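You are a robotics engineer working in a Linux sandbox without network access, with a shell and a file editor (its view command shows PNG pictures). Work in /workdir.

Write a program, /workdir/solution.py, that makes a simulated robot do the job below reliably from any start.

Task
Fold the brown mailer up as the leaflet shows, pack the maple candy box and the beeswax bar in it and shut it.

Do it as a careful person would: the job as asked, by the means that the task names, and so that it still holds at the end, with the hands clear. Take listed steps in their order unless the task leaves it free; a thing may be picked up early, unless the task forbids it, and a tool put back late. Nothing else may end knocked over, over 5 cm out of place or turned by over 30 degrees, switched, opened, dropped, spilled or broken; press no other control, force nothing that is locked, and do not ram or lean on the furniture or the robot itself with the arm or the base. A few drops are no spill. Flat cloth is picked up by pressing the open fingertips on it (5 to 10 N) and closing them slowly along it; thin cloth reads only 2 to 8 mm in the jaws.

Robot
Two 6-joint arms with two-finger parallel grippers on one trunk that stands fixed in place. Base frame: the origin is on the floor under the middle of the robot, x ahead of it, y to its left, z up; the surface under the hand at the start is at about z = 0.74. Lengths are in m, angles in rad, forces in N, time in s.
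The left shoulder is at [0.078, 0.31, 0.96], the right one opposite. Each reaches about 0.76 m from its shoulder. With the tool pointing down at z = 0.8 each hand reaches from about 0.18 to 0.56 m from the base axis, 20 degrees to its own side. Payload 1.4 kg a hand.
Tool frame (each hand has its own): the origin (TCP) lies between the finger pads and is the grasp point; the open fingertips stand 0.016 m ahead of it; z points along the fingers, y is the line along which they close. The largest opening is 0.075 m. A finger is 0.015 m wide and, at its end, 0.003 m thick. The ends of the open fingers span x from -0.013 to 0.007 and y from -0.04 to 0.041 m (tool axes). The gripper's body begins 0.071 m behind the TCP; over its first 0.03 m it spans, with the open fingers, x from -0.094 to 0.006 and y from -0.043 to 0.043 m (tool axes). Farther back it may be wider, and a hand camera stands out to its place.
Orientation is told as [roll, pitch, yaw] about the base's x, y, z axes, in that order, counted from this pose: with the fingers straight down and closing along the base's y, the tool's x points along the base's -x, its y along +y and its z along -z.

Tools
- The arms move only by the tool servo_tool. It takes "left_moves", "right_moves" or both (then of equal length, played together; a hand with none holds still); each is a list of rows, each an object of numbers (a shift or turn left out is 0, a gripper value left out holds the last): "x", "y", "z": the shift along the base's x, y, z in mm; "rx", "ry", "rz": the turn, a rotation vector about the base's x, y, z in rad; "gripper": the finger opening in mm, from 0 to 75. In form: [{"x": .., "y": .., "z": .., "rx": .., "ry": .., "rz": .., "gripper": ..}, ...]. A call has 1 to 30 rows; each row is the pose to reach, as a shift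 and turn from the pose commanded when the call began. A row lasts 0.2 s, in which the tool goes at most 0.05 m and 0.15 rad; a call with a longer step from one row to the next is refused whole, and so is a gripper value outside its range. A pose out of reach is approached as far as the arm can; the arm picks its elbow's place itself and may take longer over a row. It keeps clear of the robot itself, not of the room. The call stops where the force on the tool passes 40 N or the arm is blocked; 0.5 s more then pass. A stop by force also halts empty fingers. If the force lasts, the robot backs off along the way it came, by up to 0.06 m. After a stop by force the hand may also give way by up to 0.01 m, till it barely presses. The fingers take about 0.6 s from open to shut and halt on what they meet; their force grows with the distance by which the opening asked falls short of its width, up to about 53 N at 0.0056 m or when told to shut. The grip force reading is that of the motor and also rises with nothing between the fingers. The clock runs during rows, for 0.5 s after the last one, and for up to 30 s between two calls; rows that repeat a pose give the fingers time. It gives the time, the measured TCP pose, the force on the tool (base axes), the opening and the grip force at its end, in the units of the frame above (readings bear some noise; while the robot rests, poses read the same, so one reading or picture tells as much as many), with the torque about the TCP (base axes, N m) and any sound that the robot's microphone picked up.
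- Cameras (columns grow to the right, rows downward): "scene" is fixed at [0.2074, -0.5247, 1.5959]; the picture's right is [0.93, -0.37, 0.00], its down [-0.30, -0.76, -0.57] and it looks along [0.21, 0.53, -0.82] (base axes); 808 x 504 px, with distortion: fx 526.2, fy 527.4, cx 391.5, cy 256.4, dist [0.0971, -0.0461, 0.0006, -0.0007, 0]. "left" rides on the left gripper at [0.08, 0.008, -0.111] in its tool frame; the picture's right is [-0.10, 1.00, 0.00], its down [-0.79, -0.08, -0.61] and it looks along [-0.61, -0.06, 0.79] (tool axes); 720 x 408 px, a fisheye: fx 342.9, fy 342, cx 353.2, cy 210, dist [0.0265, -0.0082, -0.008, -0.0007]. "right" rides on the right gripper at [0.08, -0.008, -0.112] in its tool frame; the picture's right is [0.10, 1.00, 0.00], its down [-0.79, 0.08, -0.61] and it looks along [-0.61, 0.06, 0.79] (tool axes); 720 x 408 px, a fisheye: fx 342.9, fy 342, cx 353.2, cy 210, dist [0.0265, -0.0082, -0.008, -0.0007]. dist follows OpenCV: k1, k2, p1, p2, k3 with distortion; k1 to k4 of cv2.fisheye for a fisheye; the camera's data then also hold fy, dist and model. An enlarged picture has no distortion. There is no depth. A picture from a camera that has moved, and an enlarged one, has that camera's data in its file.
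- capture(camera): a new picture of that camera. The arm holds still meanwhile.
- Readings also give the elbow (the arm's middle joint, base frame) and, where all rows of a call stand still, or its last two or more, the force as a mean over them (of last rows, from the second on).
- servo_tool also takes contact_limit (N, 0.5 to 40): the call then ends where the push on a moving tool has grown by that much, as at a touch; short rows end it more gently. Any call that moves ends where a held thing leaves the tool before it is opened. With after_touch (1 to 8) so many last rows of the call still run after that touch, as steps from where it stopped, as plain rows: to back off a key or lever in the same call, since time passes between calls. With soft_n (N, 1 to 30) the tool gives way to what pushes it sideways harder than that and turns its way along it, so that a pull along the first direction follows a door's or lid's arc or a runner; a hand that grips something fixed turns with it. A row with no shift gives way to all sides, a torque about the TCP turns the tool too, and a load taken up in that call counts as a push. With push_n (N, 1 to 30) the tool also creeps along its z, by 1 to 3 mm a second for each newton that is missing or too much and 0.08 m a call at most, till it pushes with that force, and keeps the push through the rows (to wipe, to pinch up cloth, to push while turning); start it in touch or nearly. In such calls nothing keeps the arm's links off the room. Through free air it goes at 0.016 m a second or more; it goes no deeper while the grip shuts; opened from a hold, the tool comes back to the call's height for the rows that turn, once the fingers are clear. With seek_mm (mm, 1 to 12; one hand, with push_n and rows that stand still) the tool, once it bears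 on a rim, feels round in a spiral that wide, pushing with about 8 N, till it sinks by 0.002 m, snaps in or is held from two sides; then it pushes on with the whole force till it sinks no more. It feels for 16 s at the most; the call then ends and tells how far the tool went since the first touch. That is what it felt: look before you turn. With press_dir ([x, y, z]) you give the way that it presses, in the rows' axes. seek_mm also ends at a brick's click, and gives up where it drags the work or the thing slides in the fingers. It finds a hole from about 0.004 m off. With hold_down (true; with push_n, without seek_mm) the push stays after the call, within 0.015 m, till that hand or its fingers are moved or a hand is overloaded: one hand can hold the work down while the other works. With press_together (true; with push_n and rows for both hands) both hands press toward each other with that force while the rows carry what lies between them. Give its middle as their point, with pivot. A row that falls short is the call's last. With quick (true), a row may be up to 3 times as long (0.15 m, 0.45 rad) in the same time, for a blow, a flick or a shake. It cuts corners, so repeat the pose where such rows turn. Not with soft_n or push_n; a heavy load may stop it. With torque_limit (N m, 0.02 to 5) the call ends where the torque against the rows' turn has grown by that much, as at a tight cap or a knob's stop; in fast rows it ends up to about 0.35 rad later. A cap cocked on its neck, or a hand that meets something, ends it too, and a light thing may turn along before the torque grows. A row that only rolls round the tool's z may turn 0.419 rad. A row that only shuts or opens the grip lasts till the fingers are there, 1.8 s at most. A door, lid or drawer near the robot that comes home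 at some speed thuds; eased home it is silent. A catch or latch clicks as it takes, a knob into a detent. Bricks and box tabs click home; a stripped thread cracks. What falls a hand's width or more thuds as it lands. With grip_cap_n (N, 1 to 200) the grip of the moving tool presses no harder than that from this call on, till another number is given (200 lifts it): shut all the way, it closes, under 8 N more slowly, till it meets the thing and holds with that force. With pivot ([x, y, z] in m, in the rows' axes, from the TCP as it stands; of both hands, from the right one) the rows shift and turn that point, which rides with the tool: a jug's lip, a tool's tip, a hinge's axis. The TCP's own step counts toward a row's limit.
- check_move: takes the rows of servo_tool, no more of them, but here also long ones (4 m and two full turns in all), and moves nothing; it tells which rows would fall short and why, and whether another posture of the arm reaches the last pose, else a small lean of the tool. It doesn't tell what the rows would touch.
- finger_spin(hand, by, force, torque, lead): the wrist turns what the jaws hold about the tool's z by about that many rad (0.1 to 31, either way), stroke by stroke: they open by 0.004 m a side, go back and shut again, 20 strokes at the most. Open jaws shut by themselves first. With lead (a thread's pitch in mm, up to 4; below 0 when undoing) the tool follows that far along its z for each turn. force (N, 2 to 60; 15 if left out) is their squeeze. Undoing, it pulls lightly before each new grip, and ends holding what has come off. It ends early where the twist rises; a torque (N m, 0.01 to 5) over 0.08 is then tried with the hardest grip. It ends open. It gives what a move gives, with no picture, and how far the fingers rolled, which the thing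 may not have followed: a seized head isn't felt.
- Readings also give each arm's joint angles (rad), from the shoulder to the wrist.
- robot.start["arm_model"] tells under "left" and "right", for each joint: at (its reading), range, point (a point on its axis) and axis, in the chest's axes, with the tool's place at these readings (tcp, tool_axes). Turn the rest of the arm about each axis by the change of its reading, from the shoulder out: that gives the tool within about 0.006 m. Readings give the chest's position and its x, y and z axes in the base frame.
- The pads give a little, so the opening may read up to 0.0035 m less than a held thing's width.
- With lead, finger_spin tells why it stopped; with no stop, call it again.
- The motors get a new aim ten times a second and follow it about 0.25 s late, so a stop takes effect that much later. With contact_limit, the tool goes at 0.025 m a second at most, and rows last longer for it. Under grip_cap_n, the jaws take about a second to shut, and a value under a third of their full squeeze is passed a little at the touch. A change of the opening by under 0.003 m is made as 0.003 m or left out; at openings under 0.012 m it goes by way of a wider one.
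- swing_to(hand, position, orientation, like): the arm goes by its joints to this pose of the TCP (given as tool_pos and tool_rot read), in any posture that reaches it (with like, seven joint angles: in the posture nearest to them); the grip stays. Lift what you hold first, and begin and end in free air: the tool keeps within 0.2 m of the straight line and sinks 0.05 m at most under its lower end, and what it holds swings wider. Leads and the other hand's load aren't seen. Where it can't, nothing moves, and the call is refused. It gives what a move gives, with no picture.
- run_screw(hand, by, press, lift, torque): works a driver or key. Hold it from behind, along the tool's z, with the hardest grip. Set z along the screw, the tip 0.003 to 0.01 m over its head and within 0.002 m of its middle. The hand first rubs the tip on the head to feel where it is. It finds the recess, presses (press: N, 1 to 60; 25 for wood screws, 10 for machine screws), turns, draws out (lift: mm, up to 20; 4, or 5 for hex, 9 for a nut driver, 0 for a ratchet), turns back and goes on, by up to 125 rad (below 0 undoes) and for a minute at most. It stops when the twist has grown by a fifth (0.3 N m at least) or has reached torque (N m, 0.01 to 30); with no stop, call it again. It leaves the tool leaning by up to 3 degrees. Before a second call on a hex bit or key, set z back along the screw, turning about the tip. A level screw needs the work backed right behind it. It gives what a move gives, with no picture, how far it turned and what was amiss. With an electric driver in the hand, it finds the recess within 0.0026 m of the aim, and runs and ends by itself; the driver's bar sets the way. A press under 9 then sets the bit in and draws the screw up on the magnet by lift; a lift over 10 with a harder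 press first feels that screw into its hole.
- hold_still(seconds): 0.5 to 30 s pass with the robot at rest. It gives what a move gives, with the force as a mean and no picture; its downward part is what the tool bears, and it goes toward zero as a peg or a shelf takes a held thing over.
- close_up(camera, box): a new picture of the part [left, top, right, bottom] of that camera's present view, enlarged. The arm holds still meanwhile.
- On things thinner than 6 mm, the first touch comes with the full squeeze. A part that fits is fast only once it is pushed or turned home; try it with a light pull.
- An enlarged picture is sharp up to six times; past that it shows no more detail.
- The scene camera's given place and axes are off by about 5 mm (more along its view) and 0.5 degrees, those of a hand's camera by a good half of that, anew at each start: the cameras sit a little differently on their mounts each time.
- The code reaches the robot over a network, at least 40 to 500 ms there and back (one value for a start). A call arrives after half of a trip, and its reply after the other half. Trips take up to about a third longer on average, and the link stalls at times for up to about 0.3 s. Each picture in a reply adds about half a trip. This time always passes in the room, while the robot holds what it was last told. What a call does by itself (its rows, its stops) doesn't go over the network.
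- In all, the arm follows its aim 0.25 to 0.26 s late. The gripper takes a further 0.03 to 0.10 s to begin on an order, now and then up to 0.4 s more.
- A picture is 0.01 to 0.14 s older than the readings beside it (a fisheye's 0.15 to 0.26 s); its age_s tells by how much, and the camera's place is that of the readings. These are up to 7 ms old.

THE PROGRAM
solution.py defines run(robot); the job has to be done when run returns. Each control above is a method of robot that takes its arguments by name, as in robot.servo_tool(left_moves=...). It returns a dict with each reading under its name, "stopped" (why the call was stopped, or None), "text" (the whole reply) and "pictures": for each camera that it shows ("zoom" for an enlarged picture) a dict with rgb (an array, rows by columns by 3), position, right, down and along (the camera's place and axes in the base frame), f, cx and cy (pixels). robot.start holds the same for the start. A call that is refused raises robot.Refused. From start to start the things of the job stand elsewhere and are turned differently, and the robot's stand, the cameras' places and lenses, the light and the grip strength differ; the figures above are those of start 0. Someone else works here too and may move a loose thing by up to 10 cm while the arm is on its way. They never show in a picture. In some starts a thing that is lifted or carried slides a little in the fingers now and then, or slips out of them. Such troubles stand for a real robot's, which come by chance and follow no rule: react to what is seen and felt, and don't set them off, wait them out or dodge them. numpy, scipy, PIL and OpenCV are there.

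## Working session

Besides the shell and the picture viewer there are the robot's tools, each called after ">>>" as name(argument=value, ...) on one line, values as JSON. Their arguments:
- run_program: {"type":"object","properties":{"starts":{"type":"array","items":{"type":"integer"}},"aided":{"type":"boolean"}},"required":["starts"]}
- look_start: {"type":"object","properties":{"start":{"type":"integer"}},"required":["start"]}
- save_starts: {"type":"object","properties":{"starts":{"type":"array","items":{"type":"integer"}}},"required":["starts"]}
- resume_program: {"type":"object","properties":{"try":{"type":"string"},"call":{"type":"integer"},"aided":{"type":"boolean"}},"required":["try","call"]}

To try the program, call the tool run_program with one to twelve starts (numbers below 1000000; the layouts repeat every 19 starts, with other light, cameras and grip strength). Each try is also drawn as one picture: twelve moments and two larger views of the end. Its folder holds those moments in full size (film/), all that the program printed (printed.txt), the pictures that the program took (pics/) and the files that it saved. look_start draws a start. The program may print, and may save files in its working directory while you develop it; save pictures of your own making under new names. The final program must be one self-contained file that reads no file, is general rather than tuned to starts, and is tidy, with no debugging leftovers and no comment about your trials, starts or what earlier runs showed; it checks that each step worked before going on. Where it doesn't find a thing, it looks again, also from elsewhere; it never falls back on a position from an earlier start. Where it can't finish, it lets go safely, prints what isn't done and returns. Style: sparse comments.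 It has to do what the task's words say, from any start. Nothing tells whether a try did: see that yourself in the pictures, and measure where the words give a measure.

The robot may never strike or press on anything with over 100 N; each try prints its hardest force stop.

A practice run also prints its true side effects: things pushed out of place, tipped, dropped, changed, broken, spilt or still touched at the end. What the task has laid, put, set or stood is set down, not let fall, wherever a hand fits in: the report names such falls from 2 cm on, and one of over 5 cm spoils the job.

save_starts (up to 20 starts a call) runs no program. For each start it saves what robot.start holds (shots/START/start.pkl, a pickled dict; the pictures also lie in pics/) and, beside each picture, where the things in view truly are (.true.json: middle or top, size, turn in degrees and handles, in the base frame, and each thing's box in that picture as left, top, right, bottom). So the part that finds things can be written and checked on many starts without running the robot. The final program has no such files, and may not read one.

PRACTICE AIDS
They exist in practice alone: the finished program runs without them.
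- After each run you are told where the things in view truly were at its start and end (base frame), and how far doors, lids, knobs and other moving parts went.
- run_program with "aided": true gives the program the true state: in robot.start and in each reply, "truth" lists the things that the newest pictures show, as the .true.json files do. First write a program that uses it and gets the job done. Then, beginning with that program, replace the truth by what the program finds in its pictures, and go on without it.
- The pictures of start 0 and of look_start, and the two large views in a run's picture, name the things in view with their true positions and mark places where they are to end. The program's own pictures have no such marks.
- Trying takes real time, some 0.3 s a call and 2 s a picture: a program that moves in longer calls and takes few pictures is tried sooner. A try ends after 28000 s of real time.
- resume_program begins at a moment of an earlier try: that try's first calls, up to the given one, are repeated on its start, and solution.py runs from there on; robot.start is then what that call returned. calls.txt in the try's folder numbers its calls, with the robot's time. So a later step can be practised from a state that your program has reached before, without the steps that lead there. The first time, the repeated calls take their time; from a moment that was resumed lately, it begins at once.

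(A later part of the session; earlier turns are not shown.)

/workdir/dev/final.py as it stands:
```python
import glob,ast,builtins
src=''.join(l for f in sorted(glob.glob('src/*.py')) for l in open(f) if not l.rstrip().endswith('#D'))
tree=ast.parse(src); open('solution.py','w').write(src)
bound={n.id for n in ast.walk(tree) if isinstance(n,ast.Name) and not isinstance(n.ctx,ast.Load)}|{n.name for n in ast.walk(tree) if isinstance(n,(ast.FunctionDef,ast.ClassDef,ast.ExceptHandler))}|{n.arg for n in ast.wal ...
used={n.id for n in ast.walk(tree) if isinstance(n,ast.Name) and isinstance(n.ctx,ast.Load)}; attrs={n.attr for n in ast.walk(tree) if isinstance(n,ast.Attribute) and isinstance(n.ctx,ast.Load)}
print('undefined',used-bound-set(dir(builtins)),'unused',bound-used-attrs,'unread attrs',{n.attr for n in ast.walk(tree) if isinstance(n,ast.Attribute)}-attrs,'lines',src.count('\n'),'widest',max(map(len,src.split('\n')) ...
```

```bash
cd /workdir && cat src/e_job.py
```

```text
# ---------------------------------------------------------------- the job

# Lid angle, tuck flap angle, force down and force backward, and play between the fingers.
SHUTTING = [(12, 110, 1.5, 0, 5), (25, 112, 1.5, 0.2, 4), (33, 117, 2, 0.5, 2), (39, 124, 2, 0.8, 0),
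            (43, 128, 2, 0.9, 0), (52, 124, 2.5, 0.8, 0), (62, 121, 3.5, 0.7, 0), (69, 119, 4, 0.7, 0)]


def step(name, done, action, *subject):
    return name, functools.partial(done, *subject), functools.partial(action, *subject)


class Job(Workplace):
    """The steps. Card springs back to about 0.6 of the angle that it was held at, so most folds go far past square."""

    def on_wing(self, arm, angles, gap=0, depth=30, out=90, near=-20, pace=15):
        """The fingers on both faces of the lid's wing, with the hinges at these angles."""
        return self.at(arm, 178, 77 + depth, 1.4, out=out, near=near, gap=gap, pace=pace,
                       m=self.m.changed(angles), panel=('wing', arm.side))

    def take_wing(self, arm, angle, near=-20):
        """Pinches the wing and turns it to the angle."""
        wing = 'wing', arm.side
        out = 90 - angle + self.m[wing]
        self.travel({arm: self.on_wing(arm, {}, 60, 80, out, near)})
        self.go(arm, self.on_wing(arm, {}, 60, 30, out, near), self.on_wing(arm, {wing: angle}, near=near), rest=3)
        say(self, 'take wing', arm)  #D
        check(arm.has_card(), 'the fingers missed the wing')

    def lift_wing(self, attempt):
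        """Lifts the edge of the right wing off the table, so that it serves as a handle."""
        arm, push = self.right, 7 + 1.5 * (attempt % 3)

        def aim(v, z, force=(0, 0, 0), pace=4):
            return self.at(arm, 181, v, z, out=10, gap=60, finger=1, force=force, pace=pace)

        def arc(angle, inward, up=0.5):
            return aim(77 + 54 * cos(angle), 54 * sin(angle), pace=8, force=(
                0, -inward * cos(0.75 * angle) - up * sin(angle), up * cos(angle) - inward * sin(0.75 * angle)))

        self.hope = {('wing', RIGHT): 25}
        self.travel({arm: aim(145, 25)})
        self.press(self.left, 178, 30, 22, yaw=20)
        self.go(arm, aim(141, 0, (0, 0, -1)), aim(126, 0, (0, 0, -1)), aim(131, 0, (0, -push, -1)))
        say(self, 'touch', arm, 1)  #D
        self.go(arm, *[arc(angle, push) for angle in range(8, 66, 8)], rest=5)
        say(self, 'lift', arm, 1)  #D
        self.go(arm, arc(32, push, 0), arc(32, 0, 0), aim(146, 45, pace=15))
        self.lift(self.left)
        self.look()

    def fold_back(self, attempt):
        """Folds the back wall by the right wing."""
        arm, holder, wing = self.right, self.left, ('wing', RIGHT)

        def lean(back):
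            return np.interp(back, [0, 30, 70, 100, 130], [52, 45, 15, -8, -15])

        def aim(back, gap=0, lid=None, depth=30, down=0, effort=1, rest=0, pace=12):
            lid = lid or np.interp(back, [0, 70, 100], [0, 70, 90])
            m = self.m.changed({'back': back, 'lid': lid - back, wing: lean(back)})
            bend = np.clip(back - lid - 0.4 * rest, 0, max(17, (back - lid) / 2))
            push = effort * (0.080 * min(back / 2, back - rest) + 0.072 * bend)
            if back < 90:
                force = -push * sin(back), 0, push * cos(back)
            else:
                down = min(down, push / max(-cos(back), 1e-3))
                force = -(push + down * cos(back)) / sin(back), 0, -down
            return self.at(arm, *m.point(wing, 178, 77 + depth, 1.4, RIGHT), out=90 - lean(back), near=-20, roll=lid,
                           gap=gap, force=force, pace=pace, m=m)

        if self.m['back'] < 20:
            self.bring(np.clip(self.far - 302, 290, 325), 10, -17)
            retry(lambda: self.m[wing] > 14, self.lift_wing, 5, self.recover)
            under = [self.at(arm, 178, v, z, out=out, near=-20, gap=50, finger=1, pace=10)
                     for v, z, out in ((150, 25, 30), (140, 7, 35), (110, 12, 38))]
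            self.travel({arm: under[0]})
            self.press(holder, -25, 38, 25, yaw=6, gap=56, out=46)
            self.go(arm, *under, aim(0, 14), aim(0), rest=3)
            say(self, 'pinch', arm)  #D
            check(arm.has_card(), 'the fingers missed the wing')
        else:
            self.stand_by(arm)
            self.press(holder, -25, 38, 25, yaw=6, gap=56, out=46)
            self.take_wing(arm, lean(self.m['back'] + self.m['lid']))
        self.hope = {'back': 78, 'lid': -26, wing: -2}
        self.go(arm, *[aim(back) for back in range(10, 121, 10) if back > self.m['back']], aim(120, down=10))
        say(self, 'down', arm)  #D
        self.go(holder, holder.aim.shifted(), self.at(holder, -30, 200, 60, out=40, spin=90, yaw=10))
        self.go(arm, aim(130, down=12, pace=8), aim(140, down=14, pace=8), aim(148, down=14, pace=8), rest=2)
        for down in (17, 20, 23, 26):
            if self.where(arm)[2] > 96:
                self.go(arm, aim(152, down=down, effort=down / 14), rest=2)
        self.go(arm, aim(150, down=14))
        self.wait(8)
        say(self, 'held', arm)  #D
        self.go(arm, *[aim(back, down=6, rest=85) for back in (140, 130, 120)], aim(110, lid=80, effort=0),
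                aim(95, lid=65, effort=0))
        self.go(arm, aim(95, 40, lid=65, effort=0), aim(95, 40, lid=65, depth=85, effort=0))
        self.look()

    def tip_forward(self, attempt):
        """Starts the front crease: holds the front wall flat and tips the rest up over it."""
        arm, holder, wing = self.right, self.left, ('wing', RIGHT)
        self.bring(385, 0, 0)

        def aim(tilt):
            back = np.interp(tilt, [0, 40], [self.m['back'] + 5, 69])
            grip = self.on_wing(arm, {'back': back, 'lid': self.m['lid'] - 0.3 * tilt, wing: 35})
            return grip.turned(self.m.world([-54, 0, 1.4]), turn(-self.m.R[:, 1] * np.radians(tilt)))

        self.take_wing(arm, 35)
        self.press(holder, -80, 32, 15 + 4 * attempt, out=48, gap=20, yaw=22)
        self.hope = {'front': 26, wing: 9, 'x': self.m['x'] + 15}
        self.go(arm, *map(aim, range(10, 61, 5)), rest=15)
        say(self, 'up', arm)  #D
        self.go(arm, *map(aim, (50, 38, 26)))
        self.go(holder, holder.aim.shifted(), holder.aim.shifted(self.m.R @ [0, 50, 60]))
        self.go(arm, *map(aim, (15, 5, 0)), self.on_wing(arm, {}, 60, 30, 55), self.on_wing(arm, {}, 60, 90, 55))
        self.look()

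    def fold_front(self, attempt):
        arm, holder = self.right, self.left
        retry(lambda: self.m['front'] > 15, self.tip_forward, 3, self.recover)

        def aim(angle, radius=50, push=None, rest=self.m['front'], gap=0):
            push = 0.1 * np.clip(angle - rest, 0, angle / 2) if push is None else push
            u, z = -54 - radius * cos(angle) - 4 * sin(angle), 1.4 + radius * sin(angle) - 2 * cos(angle)
            return self.at(arm, u, 45, z, out=35, spin=90, roll=np.interp(angle, [30, 90, 140], [3, 15, 0]), gap=gap,
                           m=self.m.changed({'front': angle}),  #D
                           finger=1, force=Ry(angle) @ [0.15 * push, 0, push], pace=8)

        first, self.hope = self.m['front'] - 16, {'front': 85}
        self.stand_by(arm)
        self.press(holder, 20, 60, 26, out=35, gap=10, yaw=10)
        self.travel({arm: aim(first + 12, 75, 0)})
        self.go(arm, aim(first, 66, 0))
        say(self, 'low', arm)  #D
        self.go(arm, *[aim(angle) for angle in range(20, 131, 10) if angle > first],
                aim(140, push=9), aim(146, push=16 + 3 * attempt))
        self.wait(9)
        say(self, 'held', arm)  #D
        self.go(arm, *[aim(angle, rest=88, gap=70 - angle / 2) for angle in range(140, 60, -10)],
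                aim(70, 95, 0, gap=35))
        self.stand_by(arm)
        self.lift(holder)
        self.look()

    def fold_ear(self, arm, wall, top):
        """Pushes an ear round with a fingertip."""
        ear, way = (wall + ' ear', arm.side), 1 if wall == 'back' else -1

        def aim(angle, radius=38, rest=self.m[ear], pace=9):
            push = 0.87 * np.clip(angle - rest, 0, max(13, angle / 2)) / radius
            if wall == 'back':
                point = 71, 85 + radius, 1.4 - np.interp(angle, [0, 90, 145], [8, 5, 7])
                lean = {'out': 56, 'yaw': np.interp(angle, [0, 60, 145], [12, 14, 36])}
            else:
                point = -70, 85 + radius, -3.6
                lean = {'out': 45, 'spin': np.interp(angle, [50, 120], [108, 65])}
            return self.at(arm, *self.m.changed({ear: angle}).point(ear, *point, arm.side), pace=pace,
                           m=self.m.changed({ear: max(angle, rest)}),  #D
                           force=(-way * push * cos(angle), -push * sin(angle), 0), **lean)

        start = self.m[ear]
        self.travel({arm: aim(start - 14, 68)})
        self.go(arm, aim(start - 18, pace=15), *map(aim, np.arange(top, start, -10)[::-1]))
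        self.wait(6)
        say(self, 'held ' + wall, arm)  #D
        self.go(arm, *[aim(angle, rest=92) for angle in np.arange(top - 10, 60, -10)], aim(60, 62, rest=92))
        self.m = self.m.changed({ear: 92})

    def fold_ears(self, arm, attempt):
        self.bring(382, 0, 0)
        self.hope = {('back ear', arm.side): 92, ('front ear', arm.side): 92}
        self.press(self.other(arm), 0, 150, 24, out=35)
        for wall in ('back', 'front'):
            if not self.ear_in(wall, arm.side):
                self.fold_ear(arm, wall, (158 if wall == 'back' else 152) + 8 * attempt)
        self.lift(self.other(arm))
        self.look()

    def ear_in(self, wall, side):
        return self.m[wall + ' ear', side] > 80

    def stand_lid(self, attempt):
        """Brings the back wall and the lid upright, and bends the right wing out of the side wall's way."""
        arm, holder, wing = self.right, self.left, ('wing', RIGHT)

        def aim(back, lid, near, gap=0, depth=30):
            angles = {'back': back, 'lid': lid, wing: np.interp(back + lid, [30, 92, 106], [38, -6, -26])}
            return self.on_wing(arm, angles, gap, depth, near=near)

        self.bring(382, 0, 0)
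        self.hope = {'back': 86, 'lid': 1, wing: -5}
        self.press(holder, -8, 147, 24, out=45, gap=60)
        self.take_wing(arm, np.interp(self.m['back'] + self.m['lid'], [30, 90], [38, 15]), -14)
        self.go(arm, *[aim(*angles, -14) for angles in np.linspace([self.m['back'], self.m['lid']], [80, -10], 4)],
                aim(80, -10, -14, 14), aim(80, -10, -14, 14), aim(80, -10, -38, 14), aim(80, -10, -38), rest=3)
        say(self, 'regrip', arm)  #D
        self.go(arm, *[aim(*angles, -38) for angles in np.linspace([80, -10], [96 + 5 * attempt, 14], 6)])
        self.wait(5)
        say(self, 'forward', arm)  #D
        self.go(arm, aim(89, 1, -38), aim(89, 1, -38, 50), aim(89, 1, -38, 50, 80))
        self.lift(holder)
        self.look()

    def roll_side(self, arm, attempt):
        """Stands a side wall up, rolls it over the ears and presses its tabs home."""
        holder, side = self.other(arm), arm.side
        outer, top, inner = (('outer', side), ('top', side), ('inner', side))

        def scoop(v, z, yaw=20, pace=12):
            return self.at(arm, -8, v, z, out=52, yaw=yaw, pace=pace)

        def curl(wall, fold, gap=None, out=None, grip=None, depth=38, near=44, push=0, force=(0, 0, 0), pace=10):
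            """The inboard finger on the inner wall; with grip, the outboard one that far up the outer wall."""
            share = np.interp(fold, [0, 24, 102, 155], [0, 12, 80, 80])
            m = self.m.changed({outer: wall, top: share, inner: fold - share})
            u = np.interp(near, [10, 44], [-8, 30])
            point = m.point(inner, u, 158.2 + depth, 0, side)
            if grip:
                across = m.point(outer, u, 88.3 + grip, 0, side) - point
                gap, out = norm(across), np.degrees(np.arctan2(-across[2], across[1]))
            return self.at(arm, *point, out=out, near=near, gap=gap, finger=-1, m=m, pace=pace,
                           force=force + Rx(wall + fold) @ [0, 0, push])

        def squeeze(z, gap, out, pace=30):
            return self.at(arm, 30, 90, z, near=44, out=out, gap=gap, finger=1, pace=pace,
                           force=(0, -1, -1.5 if gap > 25 else 0))

        def palm(z, down=0, gap=0, pace=5):
            return self.at(arm, 30, 85, z, near=44, gap=gap, force=(0, 0, -down), pace=pace, back=85)

        self.bring(384, 0, 0)
        self.clicks, self.hope = 0, rolled_wall(side) | {'front': 89, 'back': 89}
        self.travel({arm: scoop(240, 40)})
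        for each in self.arms:
            self.settle(each)
        self.take_front(holder)
        tipped = self.on_front(holder, 88, force=1.5).turned(self.m.world([0, -88 * side, 0]),
                                                             turn(self.m.R[:, 0] * np.radians(7) * side))
        self.go(holder, self.on_front(holder, 88), tipped, rest=2)
        self.go(arm, scoop(240, 25), scoop(235, 11, pace=6), scoop(198, 11, 15))
        self.move({arm: [curl(15, 10, 0, 55, near=10)], holder: [self.on_front(holder, 86)]})
        self.go(holder, self.on_front(holder, 86, force=18), rest=2)
        say(self, 'set', holder)  #D
        self.go(arm, *[curl(wall, 11, gap, 50, near=near, push=1.2, force=(0.6, 0, 0))
                       for wall, gap, near in ((30, 10, 18), (45, 40, 26), (60, 72, 34), (75, 72, 42), (90, 72, 44))])
        say(self, 'up', arm, -1)  #D
        self.go(arm, *[curl(90, fold, 72, 45, push=2.8) for fold in (25, 40, 55, 70)],
                curl(90, 85, 72, 40, push=2.8, force=(0, -0.5, 0)),
                curl(90, 102, 68, 35, depth=42, push=2.8, force=(0, -1, 0)))
        say(self, '102', arm, -1)  #D
        self.go(arm, curl(90, 118, grip=24, depth=46, force=(0, -1, -2.5), pace=6),
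                curl(90, 135, grip=20, depth=50, force=(0, -1, -2), pace=6), squeeze(14, 40, 4, pace=5),
                squeeze(14, 34, 0), squeeze(14, 28, 0), squeeze(15, 22, 0), squeeze(16, 16, 3), squeeze(16, 10, 6),
                squeeze(16, 10, 6).shifted(gap=0), rest=4)
        say(self, 'squeezed', arm, -1)  #D
        if arm.gap < 13:
            self.go(arm, palm(14), grip_cap_n=6, rest=1)
            self.go(arm, palm(12, 10), palm(12, 20), palm(12, 25), rest=2)
            say(self, 'palm', arm)  #D
            self.go(arm, palm(12, 25, 15), palm(12, 31, 15), rest=3)
            say(self, 'palm', arm)  #D
        self.go(arm, palm(14), palm(14, gap=30), palm(85, gap=30, pace=15), grip_cap_n=200)
        self.leave_front(holder)
        self.look()
        for force in (17, 25):
            if self.m.rolled(side) and self.clicks < 2:
                self.hold_wall(arm, force)
                self.lift(arm, 15)

    def on_item(self, arm, place, z, gap=75, near=0, out=0, pace=30):
        return self.at(arm, -6, 0, z, near=near, out=out, gap=gap, pace=pace, m=place)

    def search(self, item):
        """Looks the table over till it sees the item whole."""
< truncated lines 280-311 >
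...   if error > 3.5:
                item.place = None
                continue
            skew = (item.place.yaw - place.yaw + 90) % 180 - 90
            if norm(item.place.origin - place.origin) > 15 or abs(skew) > 10:
                continue
            place = Place(*item.place.origin[:2], place.yaw + skew)
            aim = self.on_item(arm, place, 5 + abs(out) / 3, near=near, out=out, pace=10)
            self.go(arm, aim.shifted(UP * 25, pace=12), aim, rest=1)
            self.go(arm, aim.shifted(gap=0), grip_cap_n=10, rest=5)
            say(self, 'grip', arm)  #D
            if arm.holds(item):
                self.go(arm, aim.shifted(UP * 18, gap=0, pace=9), carrying=True)
                return arm, near
            self.go(arm, aim, aim.shifted(UP * 45))
        raise Trouble(f'the {item.name} could not be gripped')

    def park(self, item, attempt):
        self.set_aside(item, *self.pick(item, (0, 15, 30)))

    def set_aside(self, item, arm, near):
        """Sets the item down where it is out of the way and easy to take again."""
        blocked = ~self.bare | (norm(GRID - self.m.origin) < 225)
        for other in self.items:
            if other is not item and other.place:
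                blocked |= norm(GRID - other.place.origin) < 55
        room = cv2.distanceTransform(np.uint8(~blocked), cv2.DIST_L2, 5) * CELL
        cost = norm(GRID[..., :2] - [460, 410 * arm.side]) + 5 * np.maximum(70 - room, 0)
        place = Place(*GRID.reshape(-1, 3)[cost.argmin(), :2], 0)
        self.travel({arm: self.on_item(arm, place, 24, 0, near)}, load=item)
        self.go(arm, self.on_item(arm, place, 4, 0, near, pace=5), carrying=True, rest=1)
        check(arm.holds(item), f'the {item.name} slipped')
        self.go(arm, self.on_item(arm, place, 4, 75, near), self.on_item(arm, place, 45, 75, near, pace=15))
        self.go(arm, arm.aim, grip_cap_n=200)
        item.place = place

    def parked(self, item):
        return item.place and abs(item.place.origin[1]) > 350 and item.place.yaw == 0

    def corners(self, item):
        """The u and v of the item's corners."""
        return self.m.local(item.place.world(item.corners)).T[:2]

    def boxed(self, item):
        return item.place and (np.abs(self.corners(item).mean(1)) < [45, 72]).all()

    def berth(self, item):
        """Where across the box the item is to lie: the first one on the left."""
        return (49 - 0.35 * item.size[1]) * (LEFT if item is self.items[0] else RIGHT)

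    def packed(self, item):
        """Whether it lies in its half of the box, clear of where the wings and the tuck flap come down."""
        if self.boxed(item):
            u, v = self.corners(item)
            return u.min() > -49 and np.abs(v).max() < 71 and (v * np.sign(self.berth(item))).min() > -7

    def look_in(self, item):
        error, place = min((find_item(item, view, CARD) for view in self.look()), key=lambda found: found[0])
        item.place = place  #D
        dev_item(self, item, error, *self.m.local(place.origin)[:2].round())  #D
        item.place = place if error < 6 else None

    def lay_in(self, item):
        """Lays the item in the box, leaning the hand inward so that the fingers clear the wall."""
        for each in self.arms:
            self.stand_by(each)
        arm, near = self.pick(item, (30,))
        berth, width = self.berth(item) * arm.side, item.size[1]
        way = np.sign(berth)

        def aim(u, v, z, gap=0, pace=20):
            return self.at(arm, u, v, z, near=near, out=-7 * way, gap=gap, pace=pace)

        try:
            self.travel({arm: aim(-4, 200, 88)}, load=item)
            self.go(arm, aim(-4, berth - 9 * way, 88), carrying=True, rest=1)
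            check(arm.holds(item), f'the {item.name} slipped')
            self.go(arm, aim(-2, berth - 2 * way, 25, pace=12), aim(0, berth, 11, pace=5), aim(4, berth, 9, pace=3),
                    carrying=True, rest=1)
        except Trouble:
            if arm.holds(item):
                arm.take_over(arm.sent)
                self.go(arm, arm.aim.shifted(UP * (88 - self.where(arm)[2]), pace=15), aim(-4, 200, 88), carrying=True)
                self.set_aside(item, arm, near)
            raise
        say(self, 'down', arm)  #D
        self.go(arm, aim(2, berth, 9, width + 7), rest=2)
        self.go(arm, aim(-4, berth - 3 * way, 30, width + 7, pace=10),
                aim(-4, berth - 10 * way, 88, width + 7, pace=15))
        self.go(arm, aim(-4, 170, 110, width + 7), grip_cap_n=200)

    def nudge(self, item):
        """Slides an item that lies amiss in the box, with both fingertips on its top."""
        arm = self.left if self.berth(item) > 0 else self.right
        u, v = self.corners(item).mean(1)
        skew = (item.place.yaw - self.m.yaw + 90) % 180 - 90
        start, end = (self.at(arm, u, v * arm.side, CARD + item.size[2], near=33, yaw=yaw * arm.side, gap=24, pace=5)
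                      for u, v, yaw in ((u, v, skew / 2), (10, self.berth(item), -skew / 2)))
        force = 3 * (end.p - start.p) / norm(end.p - start.p) - 6 * UP
        self.hold_wall(self.other(arm))
        self.travel({arm: start.shifted(UP * 70)})
        self.go(arm, start.shifted(UP * 10, pace=15), start, start.shifted(force=-6 * UP), start.shifted(force=force),
                end.shifted(force=force, pace=5), end, end.shifted(UP * 70, pace=15))
        self.lift(self.other(arm), 15)

    def pack(self, item, attempt):
        if attempt:
            self.look_in(item)
        if not self.boxed(item):
            if not self.parked(item):
                self.park(item, attempt)
            self.lay_in(item)
            self.look_in(item)
        for _ in range(2):
            if self.boxed(item) and not self.packed(item):
                self.nudge(item)
                self.look_in(item)

    def bend_wings(self, attempt):
        """Turns both wings inward as far as the hands can follow."""
        def aim(arm, angle=None, gap=0, off=0):
            wing = 'wing', arm.side
            return self.at(arm, 180 + off * sin(50), 110 + off * cos(50), 1.4, out=90, near=-50, gap=gap, pace=20,
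                           m=self.m.changed({wing: angle or self.m[wing]}), panel=wing)

        self.bring(382, 0, 0)
        self.hope = {('wing', LEFT): 48, ('wing', RIGHT): 48}
        self.travel({arm: aim(arm, gap=50, off=55) for arm in self.arms})
        self.move({arm: [aim(arm, gap=50), aim(arm)] for arm in self.arms}, rest=3)
        say(self, 'pinch', self.left)  #D
        check(all(arm.has_card() for arm in self.arms), 'the fingers missed a wing')
        self.move({arm: [aim(arm, angle) for angle in range(15, 86, 10)] for arm in self.arms})
        self.wait(7)
        self.move({arm: [aim(arm, 70), aim(arm, 55), aim(arm, 52, 30), aim(arm, 52, 30, 65)] for arm in self.arms})
        self.look()

    def hold_wall(self, arm, force=15, v=80):
        """Holds the box down by the top of a side wall."""
        self.bear(arm, self.at(arm, -28, v, 70, out=62, spin=90, gap=20), force)

    def crease_wing(self, arm, attempt):
        """Squeezes a wing nearly flat on the lid, so that it springs back to square."""
        def aim(v, gap, behind, push=0, pace=10):
            return self.at(arm, 178, v, -behind, out=90, near=np.interp(v, [34, 102], [-13, -22]), gap=gap, finger=1,
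                           force=(0, -push, 0), panel='lid', pace=pace)

        self.bring(382, 0, 0)
        self.hope = {('wing', arm.side): 90}
        self.hold_wall(self.other(arm))
        self.travel({arm: aim(140, 40, 12)})
        self.go(arm, aim(102, 40, 12), aim(72, 48, 11, 2), aim(55, 44, 3, 3), aim(40, 36, 0, 2), aim(30, 32, 0, 1.5),
                aim(30, 23 - 1.5 * attempt, 0, 0.8), rest=3)
        self.wait(7)
        say(self, 'held', arm)  #D
        self.go(arm, *[aim(v, gap, 3) for v, gap in ((33, 36), (38, 46), (44, 54), (50, 60), (54, 66), (58, 74))],
                rest=2)
        say(self, 'opened', arm)  #D
        self.go(arm, aim(66, 74, 6), aim(130, 74, 6, pace=20))
        self.lift(self.other(arm), 15)
        self.look()

    def fold_tuck(self, attempt):
        """Folds the tuck flap, leaning the lid back so that the hand can follow."""
        arm, holder = self.right, self.left

        def aim(tuck, lid=self.m['lid'], gap=0, off=0, push=0):
            m = self.m.changed({'tuck': tuck, 'lid': min(lid, 74 - tuck)})
            return self.at(arm, 252 + off * sin(50), 5 + off * cos(50), 1.4, out=90, near=-50, gap=gap, m=m,
                           panel='tuck').shifted(force=self.m.R[:, 0] * push, pace=20)

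        self.bring(382, 0, 0)
        start, self.hope = self.m['tuck'], {'tuck': 70, 'lid': -10}
        self.hold_wall(holder, 18)
        self.travel({arm: aim(start, gap=50, off=60)})
        self.go(arm, aim(start, gap=50), aim(start), rest=3)
        say(self, 'pinch', arm)  #D
        check(arm.has_card(), 'the fingers missed the tuck flap')
        self.go(arm, *[aim(tuck, push=2) for tuck in range(13, 134, 10) if tuck > start])
        self.wait(7)
        say(self, 'held', arm)  #D
        self.go(arm, *[aim(tuck, 0) for tuck in range(124, 73, -10)], rest=8)
        self.go(arm, aim(80, 0), aim(80, 0, 36), aim(80, 0, 36, 60))
        self.lift(holder, 15)
        self.look()

    def open_lid(self, attempt):
        """Lifts a half-shut lid by its tuck flap and leans it back, so that it stays up."""
        def aim(lid, v=52, under=12):
            point = self.m.changed({'lid': lid}).point('tuck', 251, v, CARD + under, RIGHT)
            return self.at(self.right, *point, out=75, spin=90, yaw=15, pace=12)

        start, self.hope = self.m['lid'], {'lid': -3}
        self.hold_wall(self.left)
        self.travel({self.right: aim(start, 110, 16)})
        self.go(self.right, aim(start, under=16), *map(aim, np.linspace(start, -46 - 5 * attempt, 8)))
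        self.wait(5)
        say(self, 'opened', self.right)  #D
        self.go(self.right, aim(-5), aim(10), aim(10, 110))
        self.lift(self.left, 15)
        self.look()

    def flap_steps(self):
        return [*[step(f'fold the {arm.name} wing', lambda arm: self.m['wing', arm.side] > 89.3, self.crease_wing, arm)
                  for arm in self.arms],
                step('fold the tuck flap', lambda: self.m['tuck'] > 67, self.fold_tuck)]

    def shut_lid(self, attempt):
        """Bears the lid down with a finger on it and one on the tuck flap, which it steers in behind the front wall."""
        arm, holder = self.right, self.left

        def pads(lid, tuck):
            m = self.m.changed({'back': 90, 'lid': lid, 'tuck': tuck})
            return m.point('tuck', np.interp(lid, [10, 40], [259, 264]), 0, 0, RIGHT), m.point('lid', 177, 0, 0, RIGHT)

        def astride(lid, tuck, down=0, backward=0, slack=0):
            front, rear = pads(lid, tuck)
            roll = min(15, np.degrees(np.arctan2(front[2] - rear[2], rear[0] - front[0])))
            gap = min(72, (rear - front) @ [cos(lid), 0, sin(lid)] / cos(lid + roll) + slack)
            return self.at(arm, *front + Ry(roll) @ [gap / 2, 0, 0], out=np.interp(lid, [-14, 35], [54, 22]), spin=90,
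                           m=self.m.changed({'back': 90, 'lid': lid, 'tuck': tuck}),  #D
                           roll=-roll, gap=gap, force=(backward, 0, -down), pace=8)

        def on_lid(lid, down, roll=0, gap=75):
            return self.at(arm, *pads(lid, 0)[1] - Ry(roll) @ [gap / 2, 0, 0], out=22, spin=90, roll=-roll, gap=gap,
                           m=self.m.changed({'back': 90, 'lid': lid, 'tuck': 95}),  #D
                           force=(0, 0, -down), pace=6)

        retry(lambda: self.m['lid'] < 8, self.open_lid, 3, self.recover)
        for _, done, action in self.flap_steps():
            retry(done, action, 3, self.recover)
        if 'badshut' in FAULT and not attempt: astride = (lambda f: lambda lid, tuck, *a, **k: f(lid, min(tuck, 85), *a, **k))(astride)  #D
        self.bring(382, 0, 0)
        self.hold_wall(holder, v=81.5)
        lid, tuck = self.m['lid'], self.m['tuck']
        first, level, backward = astride(lid, tuck, slack=30), max(tuck + 8, 100 - lid), 0
        self.hope = {'lid': 15, 'tuck': 78}
        self.travel({arm: first.shifted(UP * 28)})
        self.go(arm, first, astride(lid + 3, level, 1, slack=25), astride(lid + 3, level, 1, slack=5), rest=1)
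        for lid, tuck, down, more, slack in SHUTTING:
            self.go(arm, astride(lid, tuck, down, backward + more, slack))
            say(self, f'{lid} {tuck} {backward:.1f}', arm)  #D
            backward = np.clip(0.6 * backward + (arm.aim.p - arm.p) @ self.m.R[:, 0] / 9, -0.5, 4)
            if norm(arm.aim.p - arm.p) > 20:
                self.go(arm, arm.aim.shifted(UP * 10, gap=75))
                break
        else:
            self.hope = {'lid': 91, 'tuck': 89}
            self.go(arm, on_lid(72, 6, -18, 54), on_lid(77, 8, -4, 60), on_lid(80, 8), on_lid(90, 8), rest=3)
            self.wait(8)
            say(self, 'held', arm)  #D
            self.lift(arm, 60)
        self.go(arm, self.at(arm, 0, 0, 200, out=35, spin=90, gap=75))
        self.lift(holder, 15)
        self.look()

    def steps(self):
        """Each step's name, whether it is done, and what does it."""
        def ears_in(arm):
            return self.ear_in('back', arm.side) and self.ear_in('front', arm.side)

        return [
            step('find the mailer', lambda: self.far, self.find_mailer),
            *[step(f'set the {item.name} aside', self.parked, self.park, item) for item in self.items],
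            step('fold the back wall up', lambda: self.m['back'] > 68, self.fold_back),
            step('fold the front wall up', lambda: self.m['front'] > 76, self.fold_front),
            *[step(f'fold the {arm.name} ears in', ears_in, self.fold_ears, arm) for arm in self.arms[::-1]],
            step('stand the lid up', lambda: self.m['back'] > 82 and self.m['lid'] > -12, self.stand_lid),
            *[step(f'roll the {arm.name} wall', lambda arm: self.m.rolled(arm.side), self.roll_side, arm)
              for arm in self.arms],
            *[step(f'pack the {item.name}', self.packed, self.pack, item) for item in self.items],
            step('bend the wings', lambda: min(self.m['wing', LEFT], self.m['wing', RIGHT]) > 35, self.bend_wings),
            *self.flap_steps(),
            step('shut the lid', lambda: self.m['lid'] > 83, self.shut_lid)]

    def recover(self):
        self.leeway = 6
        self.let_go()
        for arm in self.arms:
            with contextlib.suppress(Trouble):
                self.settle(arm)
        if self.far:
            self.look()


def run(robot):
    job = Job(robot)
    steps = job.steps()
    try:
        while steps:
            retry(*steps[0][1:], 6, job.recover)
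            del steps[0]
    except Trouble as trouble:
        job.let_go()
        print(f'Gave up: {trouble}. Not done:', ', '.join(step[0] for step in steps))
```

```bash
cd /workdir && dev/s.sh 107 'drag\|moved\|route\|Trouble\|retry\|reach' | cut -c1-220; python3 dev/dr.py 107; cat dev/s.sh
```

```text
02:01:56
--- runs/107_start59
real 554
--- runs/107_start62
real 565
--- runs/107_start63
real 552
--- runs/107_start66
   tight right room 14@2 arms 85@2 [0.94, 0.32, 2.46, -0.22, 1.37, -0.38]
real 500
--- runs/107_start69
   tight right room 14@2 arms 227@2 [0.46, 0.09, 2.75, -0.07, 0.93, -0.98]
   tight right room 14@0 arms 227@1 [0.46, 0.17, 2.76, -0.17, 0.93, -0.98]
real 545
--- runs/107_start80
real 538
107/59 67 [301 -56  24]->[ -4  66 -45] | sp44 [172 106] 102/125 | sp45 [  78 -109] 86/103 
107/59 108 [294   9 -21]->[31 -1  4] | sp88 [ -2 139] 22/26 | sp90 [  -4 -138] 40/66 
107/59 116 [325   8 -17]->[50 -4 11] | sp88 [ -5 139] 24/29 | sp89 [ -22 -138] 76/105 
107/59 124 [375   4  -6]->[ 9 -1  6] | sp88 [ -4 140] 6/4 | sp90 [  -1 -138] 24/42 
107/62 67 [343 100  -7]->[ -19 -102  -11] | sp5 [ -4 122] 106/123 | sp88 [  -8 -122] 104/118 
107/62 75 [324  -2 -18]->[ 0 19  2] | sp4 [ -1 124] 21/23 | sp88 [  -7 -122] 18/28 
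107/62 116 [324  17 -18]->[ 52 -11  12] | sp86 [ -6 138] 24/28 | sp87 [ -26 -141] 83/108 
107/62 124 [376   6  -6]->[ 8 -2  7] | sp86 [ -5 139] 9/5 | sp88 [  -4 -140] 25/38 
107/63 68 [441  98  -4]->[-140 -101  -14] | sp44 [ -2 125] 153/179 | sp88 [  78 -108] 204/233 
107/63 76 [301  -3 -18]->[23 14  1] | sp1 [ -0 123] 26/35 | sp87 [  -0 -126] 28/40 
107/63 117 [326  12 -18]->[47 -7 13] | sp88 [ -2 140] 16/20 | sp86 [ -22 -142] 80/104 
107/63 125 [373   5  -5]->[ 9 -4  5] | sp88 [ -2 140] 5/8 | sp86 [  -5 -143] 22/41 
107/66 67 [265  17   1]->[ 21 -17 -15] | sp84 [-10 124] 56/100 | sp88 [  37 -124] 26/20 
107/66 108 [286   2 -16]->[31 -1  3] | sp84 [ -7 138] 24/37 | sp88 [  -3 -142] 38/68 
107/66 116 [317   1 -13]->[54 -5  8] | sp84 [ -6 139] 35/44 | sp88 [ -22 -142] 74/102 
107/69 67 [307 -23 -16]->[-26  35  -1] | sp44 [ -3 123] 42/38 | sp86 [  37 -128] 45/46 
107/69 107 [278   8 -17]->[31 -4  1] | sp90 [ -1 138] 29/39 | sp85 [  -2 -145] 34/72 
107/69 115 [309   4 -16]->[56 -7  9] | sp90 [ -5 138] 35/48 | sp85 [ -20 -143] 79/114 
107/69 123 [365  -3  -7]->[12 -1  6] | sp90 [ -1 137] 2/6 | sp85 [  -3 -142] 27/56 
107/80 68 [419  20  18]->[-112  -23  -36] | sp4 [ -4 122] 42/31 | sp42 [  76 -110] 193/212 
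107/80 76 [307  -3 -18]->[26 14  0] | sp4 [ -1 121] 30/37 | sp85 [  -8 -126] 30/43 
107/80 117 [335  11 -19]->[ 49 -10  14] | sp87 [ -4 138] 16/18 | sp85 [ -27 -141] 85/109 
107/80 125 [384   1  -5]->[ 7 -1  7] | sp88 [ -3 137] 10/6 | sp86 [  -8 -141] 24/39 
#!/bin/bash
# short summary of the last multi-start run (or run number $1), extra grep pattern $2
n=${1:-$(ls runs | tail -1 | cut -c1-3)}; date +%T
for d in runs/${n}_*; do echo "--- $d"; grep -E "SAW|TROUBLE|RETRY|FAILED|failed|tight|route|= shut|^real|Gave|!!${2:+|$2}" $d/printed.txt | grep -v "click, click'\]" | cut -c1-170; done
```

```bash
cd /workdir && dev/s.sh 107 'drag|moved|^==|^look|bring' | cut -c1-200 | head -120
```

```text
02:02:01
--- runs/107_start59
   drag 1 [(45, [175.0, 108.0, 6.0]), (45, [80.0, -112.0, 6.0])] [118.  109.6]
 67   118s moved      | 297,10,1,-21d,t0 
   drag 0.3 [(45, [-0.0, 140.0, 7.0]), (31, [-0.0, -140.0, 7.0])] [16.4 57.7]
108   244s moved      | 325,8,1,-17d,t0 back=78?
   drag 0.7 [(45, [-0.0, 140.0, 7.0]), (45, [-20.0, -140.0, 7.0])] [17.7 95.3]
116   268s moved      | 375,4,1,-6d,t0 back=75?
   drag 1 [(45, [-0.0, 140.0, 7.0]), (45, [0.0, -140.0, 7.0])] [ 9.  32.3]
124   291s moved      | 384,3,1,0d,t0 
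real 554
--- runs/107_start62
   drag 1 [(45, [-0.0, 124.0, 4.0]), (45, [0.0, -124.0, 7.0])] [124.3 123.3]
 67   138s moved      | 324,-2,0,-18d,t0 
   drag 1 [(45, [-0.0, 124.0, 4.0]), (45, [0.0, -124.0, 7.0])] [22.  19.8]
 75   165s moved      | 324,17,1,-16d,t0 
   drag 0.7 [(45, [-0.0, 140.0, 7.0]), (45, [-20.0, -140.0, 7.0])] [18.1 98.5]
116   298s moved      | 376,6,1,-6d,t0 back=76?
   drag 1 [(45, [0.0, 140.0, 7.0]), (45, [-0.0, -140.0, 7.0])] [ 9.1 28.4]
124   322s moved      | 384,4,1,1d,t0 
real 565
--- runs/107_start63
   drag 1 [(45, [-0.0, 124.0, 6.0]), (45, [80.0, -112.0, 7.0])] [179.2 243.4]
 68   105s moved      | 301,-3,1,-18d,t0 
   drag 1 [(45, [-0.0, 124.0, 4.0]), (45, [0.0, -124.0, 7.0])] [29.9 33.6]
 76   129s moved      | 324,11,1,-17d,t0 
   drag 0.7 [(45, [-0.0, 140.0, 7.0]), (45, [-20.0, -140.0, 7.0])] [ 9.9 95.6]
117   245s moved      | 373,5,1,-5d,t0 back=77
   drag 1 [(45, [0.0, 140.0, 7.0]), (45, [-0.0, -140.0, 7.0])] [10.  29.9]
125   266s moved      | 382,1,1,0d,t0 
real 552
--- runs/107_start66
   drag 1 [(45, [0.0, 124.0, 7.0]), (45, [40.0, -124.0, 7.0])] [87.3 32.3]
 67   104s moved      | 286,0,1,-14d,t0 
   drag 0.3 [(45, [0.0, 140.0, 7.0]), (38, [-0.0, -140.0, 7.0])] [24.3 54.6]
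108   218s moved      | 317,1,1,-13d,t0 back=78?
   drag 0.7 [(45, [0.0, 140.0, 7.0]), (45, [-20.0, -140.0, 7.0])] [32.4 91.7]
116   240s moved      | 371,-4,1,-5d,t0 back=75?
   tight right room 14@2 arms 85@2 [0.94, 0.32, 2.46, -0.22, 1.37, -0.38]
real 500
--- runs/107_start69
   drag 1 [(45, [-0.0, 124.0, 6.0]), (45, [40.0, -124.0, 7.0])] [46.4 50.3]
 67   113s moved      | 281,12,1,-17d,t0 
   drag 0.3 [(45, [0.0, 140.0, 7.0]), (29, [-0.0, -140.0, 7.0])] [25.1 59. ]
   tight right room 14@2 arms 227@2 [0.46, 0.09, 2.75, -0.07, 0.93, -0.98]
   tight right room 14@0 arms 227@1 [0.46, 0.17, 2.76, -0.17, 0.93, -0.98]
107   232s moved      | 309,4,0,-16d,t0 back=77?
   drag 0.7 [(45, [-0.0, 140.0, 7.0]), (44, [-20.0, -140.0, 7.0])] [ 33.7 105.1]
115   255s moved      | 365,-3,1,-7d,t0 back=74?
   drag 1 [(45, [0.0, 140.0, 7.0]), (45, [-0.0, -140.0, 7.0])] [ 2.9 44.9]
123   277s moved      | 377,-4,1,-1d,t0 
real 545
--- runs/107_start80
   drag 1 [(45, [-0.0, 124.0, 4.0]), (45, [80.0, -112.0, 6.0])] [ 33.6 226. ]
 68   109s moved      | 307,-3,1,-18d,t0 
   drag 1 [(45, [-0.0, 124.0, 4.0]), (45, [0.0, -124.0, 7.0])] [30.4 36.8]
 76   134s moved      | 333,11,1,-18d,t0 
   drag 0.7 [(45, [-0.0, 140.0, 7.0]), (45, [-20.0, -140.0, 7.0])] [ 8.1 96. ]
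117   253s moved      | 384,1,1,-5d,t0 back=77?
   drag 1 [(45, [0.0, 140.0, 7.0]), (45, [-0.0, -140.0, 7.0])] [12.6 26.5]
125   274s moved      | 391,0,0,2d,t0 
real 538
```

```bash
cd /workdir && python3 dev/final.py && wc solution.py && sed -n 1,330p solution.py
```

```text
undefined set() unused {None, 'run', '_', '__getitem__'} unread attrs set() lines 1571 widest 120
 1571  9647 78652 solution.py
"""Folds the mailer, packs the candy box and the beeswax bar, and shuts the lid.

Lengths are in mm and hinge angles in degrees. The mailer's frame has its origin on the table under
the middle of its base, u from the front wall toward the lid, v to the left and z up.
"""
import contextlib
import functools
import itertools
import re

import cv2
import numpy as np
from scipy.ndimage import map_coordinates
from scipy.optimize import least_squares
from scipy.spatial.transform import Rotation

TABLE = 740.0
CARD = 2.8
TIP = 16.0
DOWN = np.diag([-1.0, 1.0, -1.0])
UP = np.array([0.0, 0.0, 1.0])
LEFT, RIGHT = 1, -1


class Trouble(Exception):
    """A step did not work."""


def check(good, complaint):
    if not good:
        raise Trouble(complaint)


def retry(done, action, attempts, recover):
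    complaint = 'the step had no effect'
    for attempt in range(attempts):
        if done():
            return
        try:
            action(min(attempt, 3))
        except Trouble as trouble:
            complaint = trouble
            recover()
    check(done(), complaint)


def turn(vector):
    return cv2.Rodrigues(np.asarray(vector, float))[0]


def turn_of(R):
    return Rotation.from_matrix(R).as_rotvec()


def Rx(deg):
    return turn([np.radians(deg), 0, 0])


def Ry(deg):
    return turn([0, np.radians(deg), 0])


def Rz(deg):
    return turn([0, 0, np.radians(deg)])


def cos(deg):
    return np.cos(np.radians(deg))


def sin(deg):
    return np.sin(np.radians(deg))


def norm(v):
    return np.linalg.norm(v, axis=-1)


# ---------------------------------------------------------------- the arms' geometry

JOINT_RANGE = np.array([[-2.58, -1.54, 0.03, -1.54, 0.03, -2.06], [2.58, 2.06, 3.05, 1.54, 3.11, 2.06]])
AXES = np.array([[0, 0, 1], [0, 1, 0], [0, 1, 0], [0, 1, 0], [0, 0, -1], [1, 0, 0]], float)
LINKS = np.array([[20, 0, 0], [0, 0, 264], [245, 0, 60], [74, 0, 0], [0, 0, 0], [182.3, 0, -44]], float)
FLANGE = np.array([[0.0, 0, 1], [0, 1, 0], [-1, 0, 0]])
RAISED = np.array([0, 0, np.pi / 2, 0, np.pi / 2, 0])


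def forward(side, q):
    """Fingertip, tool axes, and each joint's point and axis."""
    p, R, points, axes = np.array([60.0, 300 * side, 960]), np.eye(3), [], []
    for axis, link, angle in zip(AXES, LINKS, q - RAISED):
        points.append(p)
        axes.append(R @ axis)
        R = R @ turn(axis * angle)
        p = p + R @ link
    return p, R @ FLANGE, np.array(points), np.array(axes)


def inverse(side, p, R):
    """Joint angles for a fingertip pose, and the margin to their limits (negative: out of reach)."""
    R = R @ FLANGE.T
    x, y, z = p - R @ LINKS[5] - [60, 300 * side, 960]
    azimuth = np.arctan2(y, x)
    R = turn([0, 0, -azimuth]) @ R
    pitch = np.arctan2(-R[2, 0], R[0, 0])
    x, z = np.hypot(x, y) - 20 - 74 * np.cos(pitch), z + 74 * np.sin(pitch)
    upper, fore = 264, np.hypot(245, 60)
    stretch = (x * x + z * z - upper ** 2 - fore ** 2) / (2 * upper * fore)
    bend = np.arccos(np.clip(stretch, -1, 1))
    shoulder = np.arctan2(x, z) - np.arctan2(fore * np.sin(bend), upper + fore * np.cos(bend))
    elbow = bend + np.arctan2(60, 245)
    q = np.array([azimuth, shoulder, elbow, pitch - shoulder - elbow + np.pi / 2,
                  np.arccos(np.clip(R[1, 0], -1, 1)), np.arctan2(-R[1, 2], R[1, 1])])
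    margin = min((q - JOINT_RANGE[0]).min(), (JOINT_RANGE[1] - q).min(), 1 - stretch)
    return np.clip(q, *JOINT_RANGE), margin


def arm_balls(side, q, gap):
    """The arm as spheres: rows of x, y, z and radius."""
    p, R, joints, axes = forward(side, q)
    hand = [(x, s * (gap / 2 + r), z, r) for s in (-1, 1)
            for z, back, r in ((-3, -5, 2), (-12, -13, 3), (-24, -24, 4), (-38, -36, 7), (-54, -56, 10))
            for x in np.linspace(back + r, 6.5 - r, 4)]
    hand += [(x, y, -80, 16) for x in (-10, -32, -55, -78) for y in (-30, 0, 30)]
    hand += [(-44, 0, z, 30) for z in (-115, -140, -165, -185)] + [(-85, 0, -112, 16)]
    hand += [(x, 6 * side, -140, 8) for x in (0, 20, 40, 60)] + [(88, 8 * side, -137, 16)]
    hand = np.array(hand, float)
    links = [(*(joints[4] - axes[4] * d), 33) for d in (30, 55)]
    links += [(*(joints[i] + (joints[i + 1] - joints[i]) * t), 40) for i in (1, 2) for t in np.linspace(0.3, 1, 6)]
    return np.r_[np.c_[p + hand[:, :3] @ R.T, hand[:, 3]], links]


def chest_room(balls):
    x, z, radius = balls[:-12, [0, 2, 3]].T
    return (np.hypot(np.maximum(x - 180, 0), np.maximum(np.abs(z - 868) - 25, 0)) - radius).min()


def room_between(a, b):
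    return (norm(a[:, None, :3] - b[None, :, :3]) - a[:, None, 3] - b[None, :, 3]).min()


# ---------------------------------------------------------------- the mailer's geometry

def mirrored(half):
    return half + [(u, -v) for u, v in half[::-1] if v]


def blank():
    """Each panel's parent, a point on its hinge, its direction from the hinge, and its flat outline."""
    panels = {
        'base': (None, (0, 0), (1, 0), mirrored([(-54, 88.3), (54, 88.3)])),
        'front': ('base', (-54, 0), (-1, 0), mirrored([(-107, 0), (-110, 7), (-117, 10), (-117, 85), (-54, 85)])),
        'back': ('base', (54, 0), (1, 0), mirrored([(54, 85), (117.1, 85)])),
        'lid': ('back', (117.1, 0), (1, 0), mirrored([(117.1, 77), (221.6, 77)])),
        'tuck': ('lid', (221.6, 0), (1, 0), mirrored([(221.6, 72.4), (257, 72.4), (266, 70.5), (273, 66),
                                                      (277.4, 59.3), (279.2, 51)]))}
    ear = [(57.7, 85), (57.7, 130.7), (61.8, 134.7), (99, 134.7), (113.7, 110), (115.2, 85)]
    flaps = {
        'front ear': ('front', 85, [(-u, v) for u, v in ear[::-1]]),
        'back ear': ('back', 85, ear),
        'wing': ('lid', 77, [(120.5, 77), (121.5, 86), (124.5, 93), (131, 103.7), (141.2, 114.2),
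                             (154.2, 124.2), (165.2, 130.9), (196.5, 130.9), (215.7, 77)]),
        'outer': ('base', 88.3, [(-55.7, 88.3), (-55.7, 151.3), (55.7, 151.3), (55.7, 88.3)]),
        'top': ('outer', 151.3, [(-52, 151.3), (-52, 158.2), (52, 158.2), (52, 151.3)]),
        'inner': ('top', 158.2, [(-51.8, 158.2), (-48.6, 218.9), (-40.3, 218.9), (-37, 221.7), (-20.5, 221.7),
                                 (-17, 218.9), (17, 218.9), (20.5, 221.7), (37, 221.7), (40.3, 218.9),
                                 (48.6, 218.9), (51.8, 158.2)])}
    for side in (LEFT, RIGHT):
        for name, (parent, hinge, outline) in flaps.items():
            panels[name, side] = (parent if parent in panels else (parent, side), (0, side * hinge), (0, side),
                                  [(u, side * v) for u, v in outline[::side]])
    return {name: (parent, np.array([*hinge, CARD / 2]), np.array([*out, 0.0]), np.array(outline, float))
            for name, (parent, hinge, out, outline) in panels.items()}


PANELS = blank()


def rim(step):
    """Points round each panel in flat coordinates: the panel's number, the point, and the way out of the panel."""
    rows = []
    for number, (_, _, _, outline) in enumerate(PANELS.values()):
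        for a, b in zip(outline, np.roll(outline, -1, 0)):
            count, along = max(1, round(norm(b - a) / step)), (b - a) / norm(b - a)
            rows += [(number, *(a + (b - a) * (i + 0.5) / count), CARD / 2, -along[1], along[0], 0)
                     for i in range(count)]
    rows = np.array(rows)
    return rows[:, 0].astype(int), rows[:, 1:4], rows[:, 4:]


def flat_map():
    """The panel's number at each mm of the flat blank."""
    numbers = np.full((600, 600), 255, np.uint8)
    for number, (_, _, _, outline) in enumerate(PANELS.values()):
        cv2.fillPoly(numbers, [np.int32(outline[:, ::-1] + 300.5)], number)
    return numbers


RIM_PANEL, RIM, RIM_OUT = rim(3)
RIM_STARTS = np.flatnonzero(np.diff(RIM_PANEL)) + 1
FLAT = flat_map()
SOLID = cv2.erode(cv2.dilate(np.uint8(FLAT < 255), np.ones((5, 5))), np.ones((15, 15))) > 0


def rolled_wall(side):
    return {(name, side): 90 for name in ('front ear', 'back ear', 'outer', 'top', 'inner')}


class Place:
    """A frame on the table."""

    def __init__(self, x, y, yaw):
        self.origin, self.R, self.yaw = np.array([x, y, TABLE]), Rz(yaw), yaw

    def world(self, p):
        return self.origin + np.asarray(p, float) @ self.R.T

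    def local(self, p):
        return (p - self.origin) @ self.R

    def frames(self):
        return {'base': (self.R, self.origin)}


class Mailer(Place):
    """Where the mailer lies and how far each hinge is folded."""

    def __init__(self, values):
        self.values = {**{name: 0.0 for name in PANELS}, **values}
        super().__init__(self['x'], self['y'], self['yaw'])

    def __getitem__(self, key):
        return self.values[key]

    def changed(self, values):
        return Mailer({**self.values, **values})

    def moved(self, by):
        return self.changed({key: self[key] + change for key, change in by.items()})

    def toward(self, values, t):
        return self.moved({key: (value - self[key]) * t for key, value in values.items()})

    def rolled(self, side):
        """A side wall springs far out again unless its tabs hold it."""
        return self['outer', side] > 80

    def free_hinges(self):
        """The hinges that can still turn, and whose panels are wide enough to show it."""
        fast = [key for side in (LEFT, RIGHT) if self.rolled(side) for key in rolled_wall(side)]
        return [key for key in PANELS if key not in ['base', ('top', LEFT), ('top', RIGHT), *fast]]

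    def frames(self):
        """For each panel, R and t that take its flat coordinates to the base frame."""
        frames = {None: (self.R, self.origin)}
        for name, (parent, hinge, out, _) in PANELS.items():
            R, t = frames[parent]
            folded = R @ turn(np.radians(self[name]) * np.array([out[1], -out[0], 0]))
            frames[name] = folded, t + (R - folded) @ hinge
        del frames[None]
        return frames

    def point(self, panel, u, v, z, side):
        """Where a point of the flat blank has got to, in the mailer's frame with v counted toward side."""
        R, t = self.frames()[panel]
        return self.local(R @ [u, v * side, z] + t) * [1, side, 1]

    def placed(self, panels, points):
        R, t = map(np.array, zip(*self.frames().values()))
        return np.einsum('nij,...nj->...ni', R[panels], points) + t[panels]

    def balls(self):
        points = self.placed(RIM_PANEL[::5], RIM[::5])
        return np.c_[points, np.full(len(points), 3)]


class Item:
    """A thing to pack: its size, its colour as weights on warmth and redness, and where it was last seen."""

    def __init__(self, name, size, colour):
        self.name, self.size, self.colour = name, np.array(size, float), colour
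        self.corners, self.place = (np.indices((2, 2, 2)).reshape(3, -1).T - [0.5, 0.5, 0]) * size, None

    def balls(self):
        points = np.array([(u, v, 0) for u in (-0.4, 0, 0.4) for v in (-0.25, 0.25)]) * self.size
        return np.c_[self.place.world(points), np.full(len(points), 20)]

# ---------------------------------------------------------------- moving the arms

STIFFNESS = np.array([80, 80, 80, 10, 10, 10.0])
DEADBAND = np.array([5.5, 7.7, 2, 12, 9.5, 11]) * 1e-3
DEADBAND_PER_LOAD = np.array([0, 1.7, 2.5, 5, 18, 0]) * 1e-3
SAG = np.array([0, 0.37, 0.47, 0, 5, 0]) * 1e-3
GIVE = np.array([0.05, 0.05, 0.03, 0.27, 0.2, 0.15])
PLAY = np.array([0.12, 0, 0, 0.13, 0.15, 0.06])
WEIGHTS = (np.arange(6)[:, None] <= [1, 2, 3, 5]) * [14.4, 9.6, 8.5, 6.9]
USUAL_TRIM = np.array([0] * 10 + [-0.85] + [0] * 6)
TRIM_SPREAD = np.array([0.8, 0.5, 0.5, 3, 3, 3, 15, 8, 5, 0.3, 0.2, 2.5, 2.5, 2.5, 0.3, 0.3, 0.3])


class Aim:
    """A pose of the point between the fingertips, the opening, the force to press with, and mm a row."""

    def __init__(self, p, R, gap, force=(0, 0, 0), pace=35, back=0):
        self.p, self.R, self.gap, self.pace = np.array(p, float), R, gap, pace
        self.force, self.back = np.array(force, float), back

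    def toward(self, other, t):
        return Aim(self.p + (other.p - self.p) * t, turn(turn_of(other.R @ self.R.T) * t) @ self.R,
                   self.gap + (other.gap - self.gap) * t, self.force + (other.force - self.force) * t,
                   back=max(self.back, other.back))

    def steps_to(self, other, length, angle):
        return max(norm(other.p - self.p) / length, norm(turn_of(other.R @ self.R.T)) / angle,
                   norm(other.force - self.force) / 4, abs(other.gap - self.gap) / 25)

    def shifted(self, by=(0, 0, 0), gap=None, force=(0, 0, 0), pace=35):
        return Aim(self.p + by, self.R, self.gap if gap is None else gap, force, pace)

    def turned(self, pivot, R):
        return Aim(pivot + R @ (self.p - pivot), R @ self.R, self.gap, R @ self.force, self.pace)

    def row(self, start):
        shift = self.p - start.p - (self.R - start.R)[:, 2] * TIP
        values = np.r_[shift, turn_of(self.R @ start.R.T), np.clip(self.gap, 0, 75)]
        return dict(zip(('x', 'y', 'z', 'rx', 'ry', 'rz', 'gripper'), map(float, values)))


class Arm:
    """One arm. Its trim holds what the motors' readings miss: six joint offsets, a shift of the hand,
```

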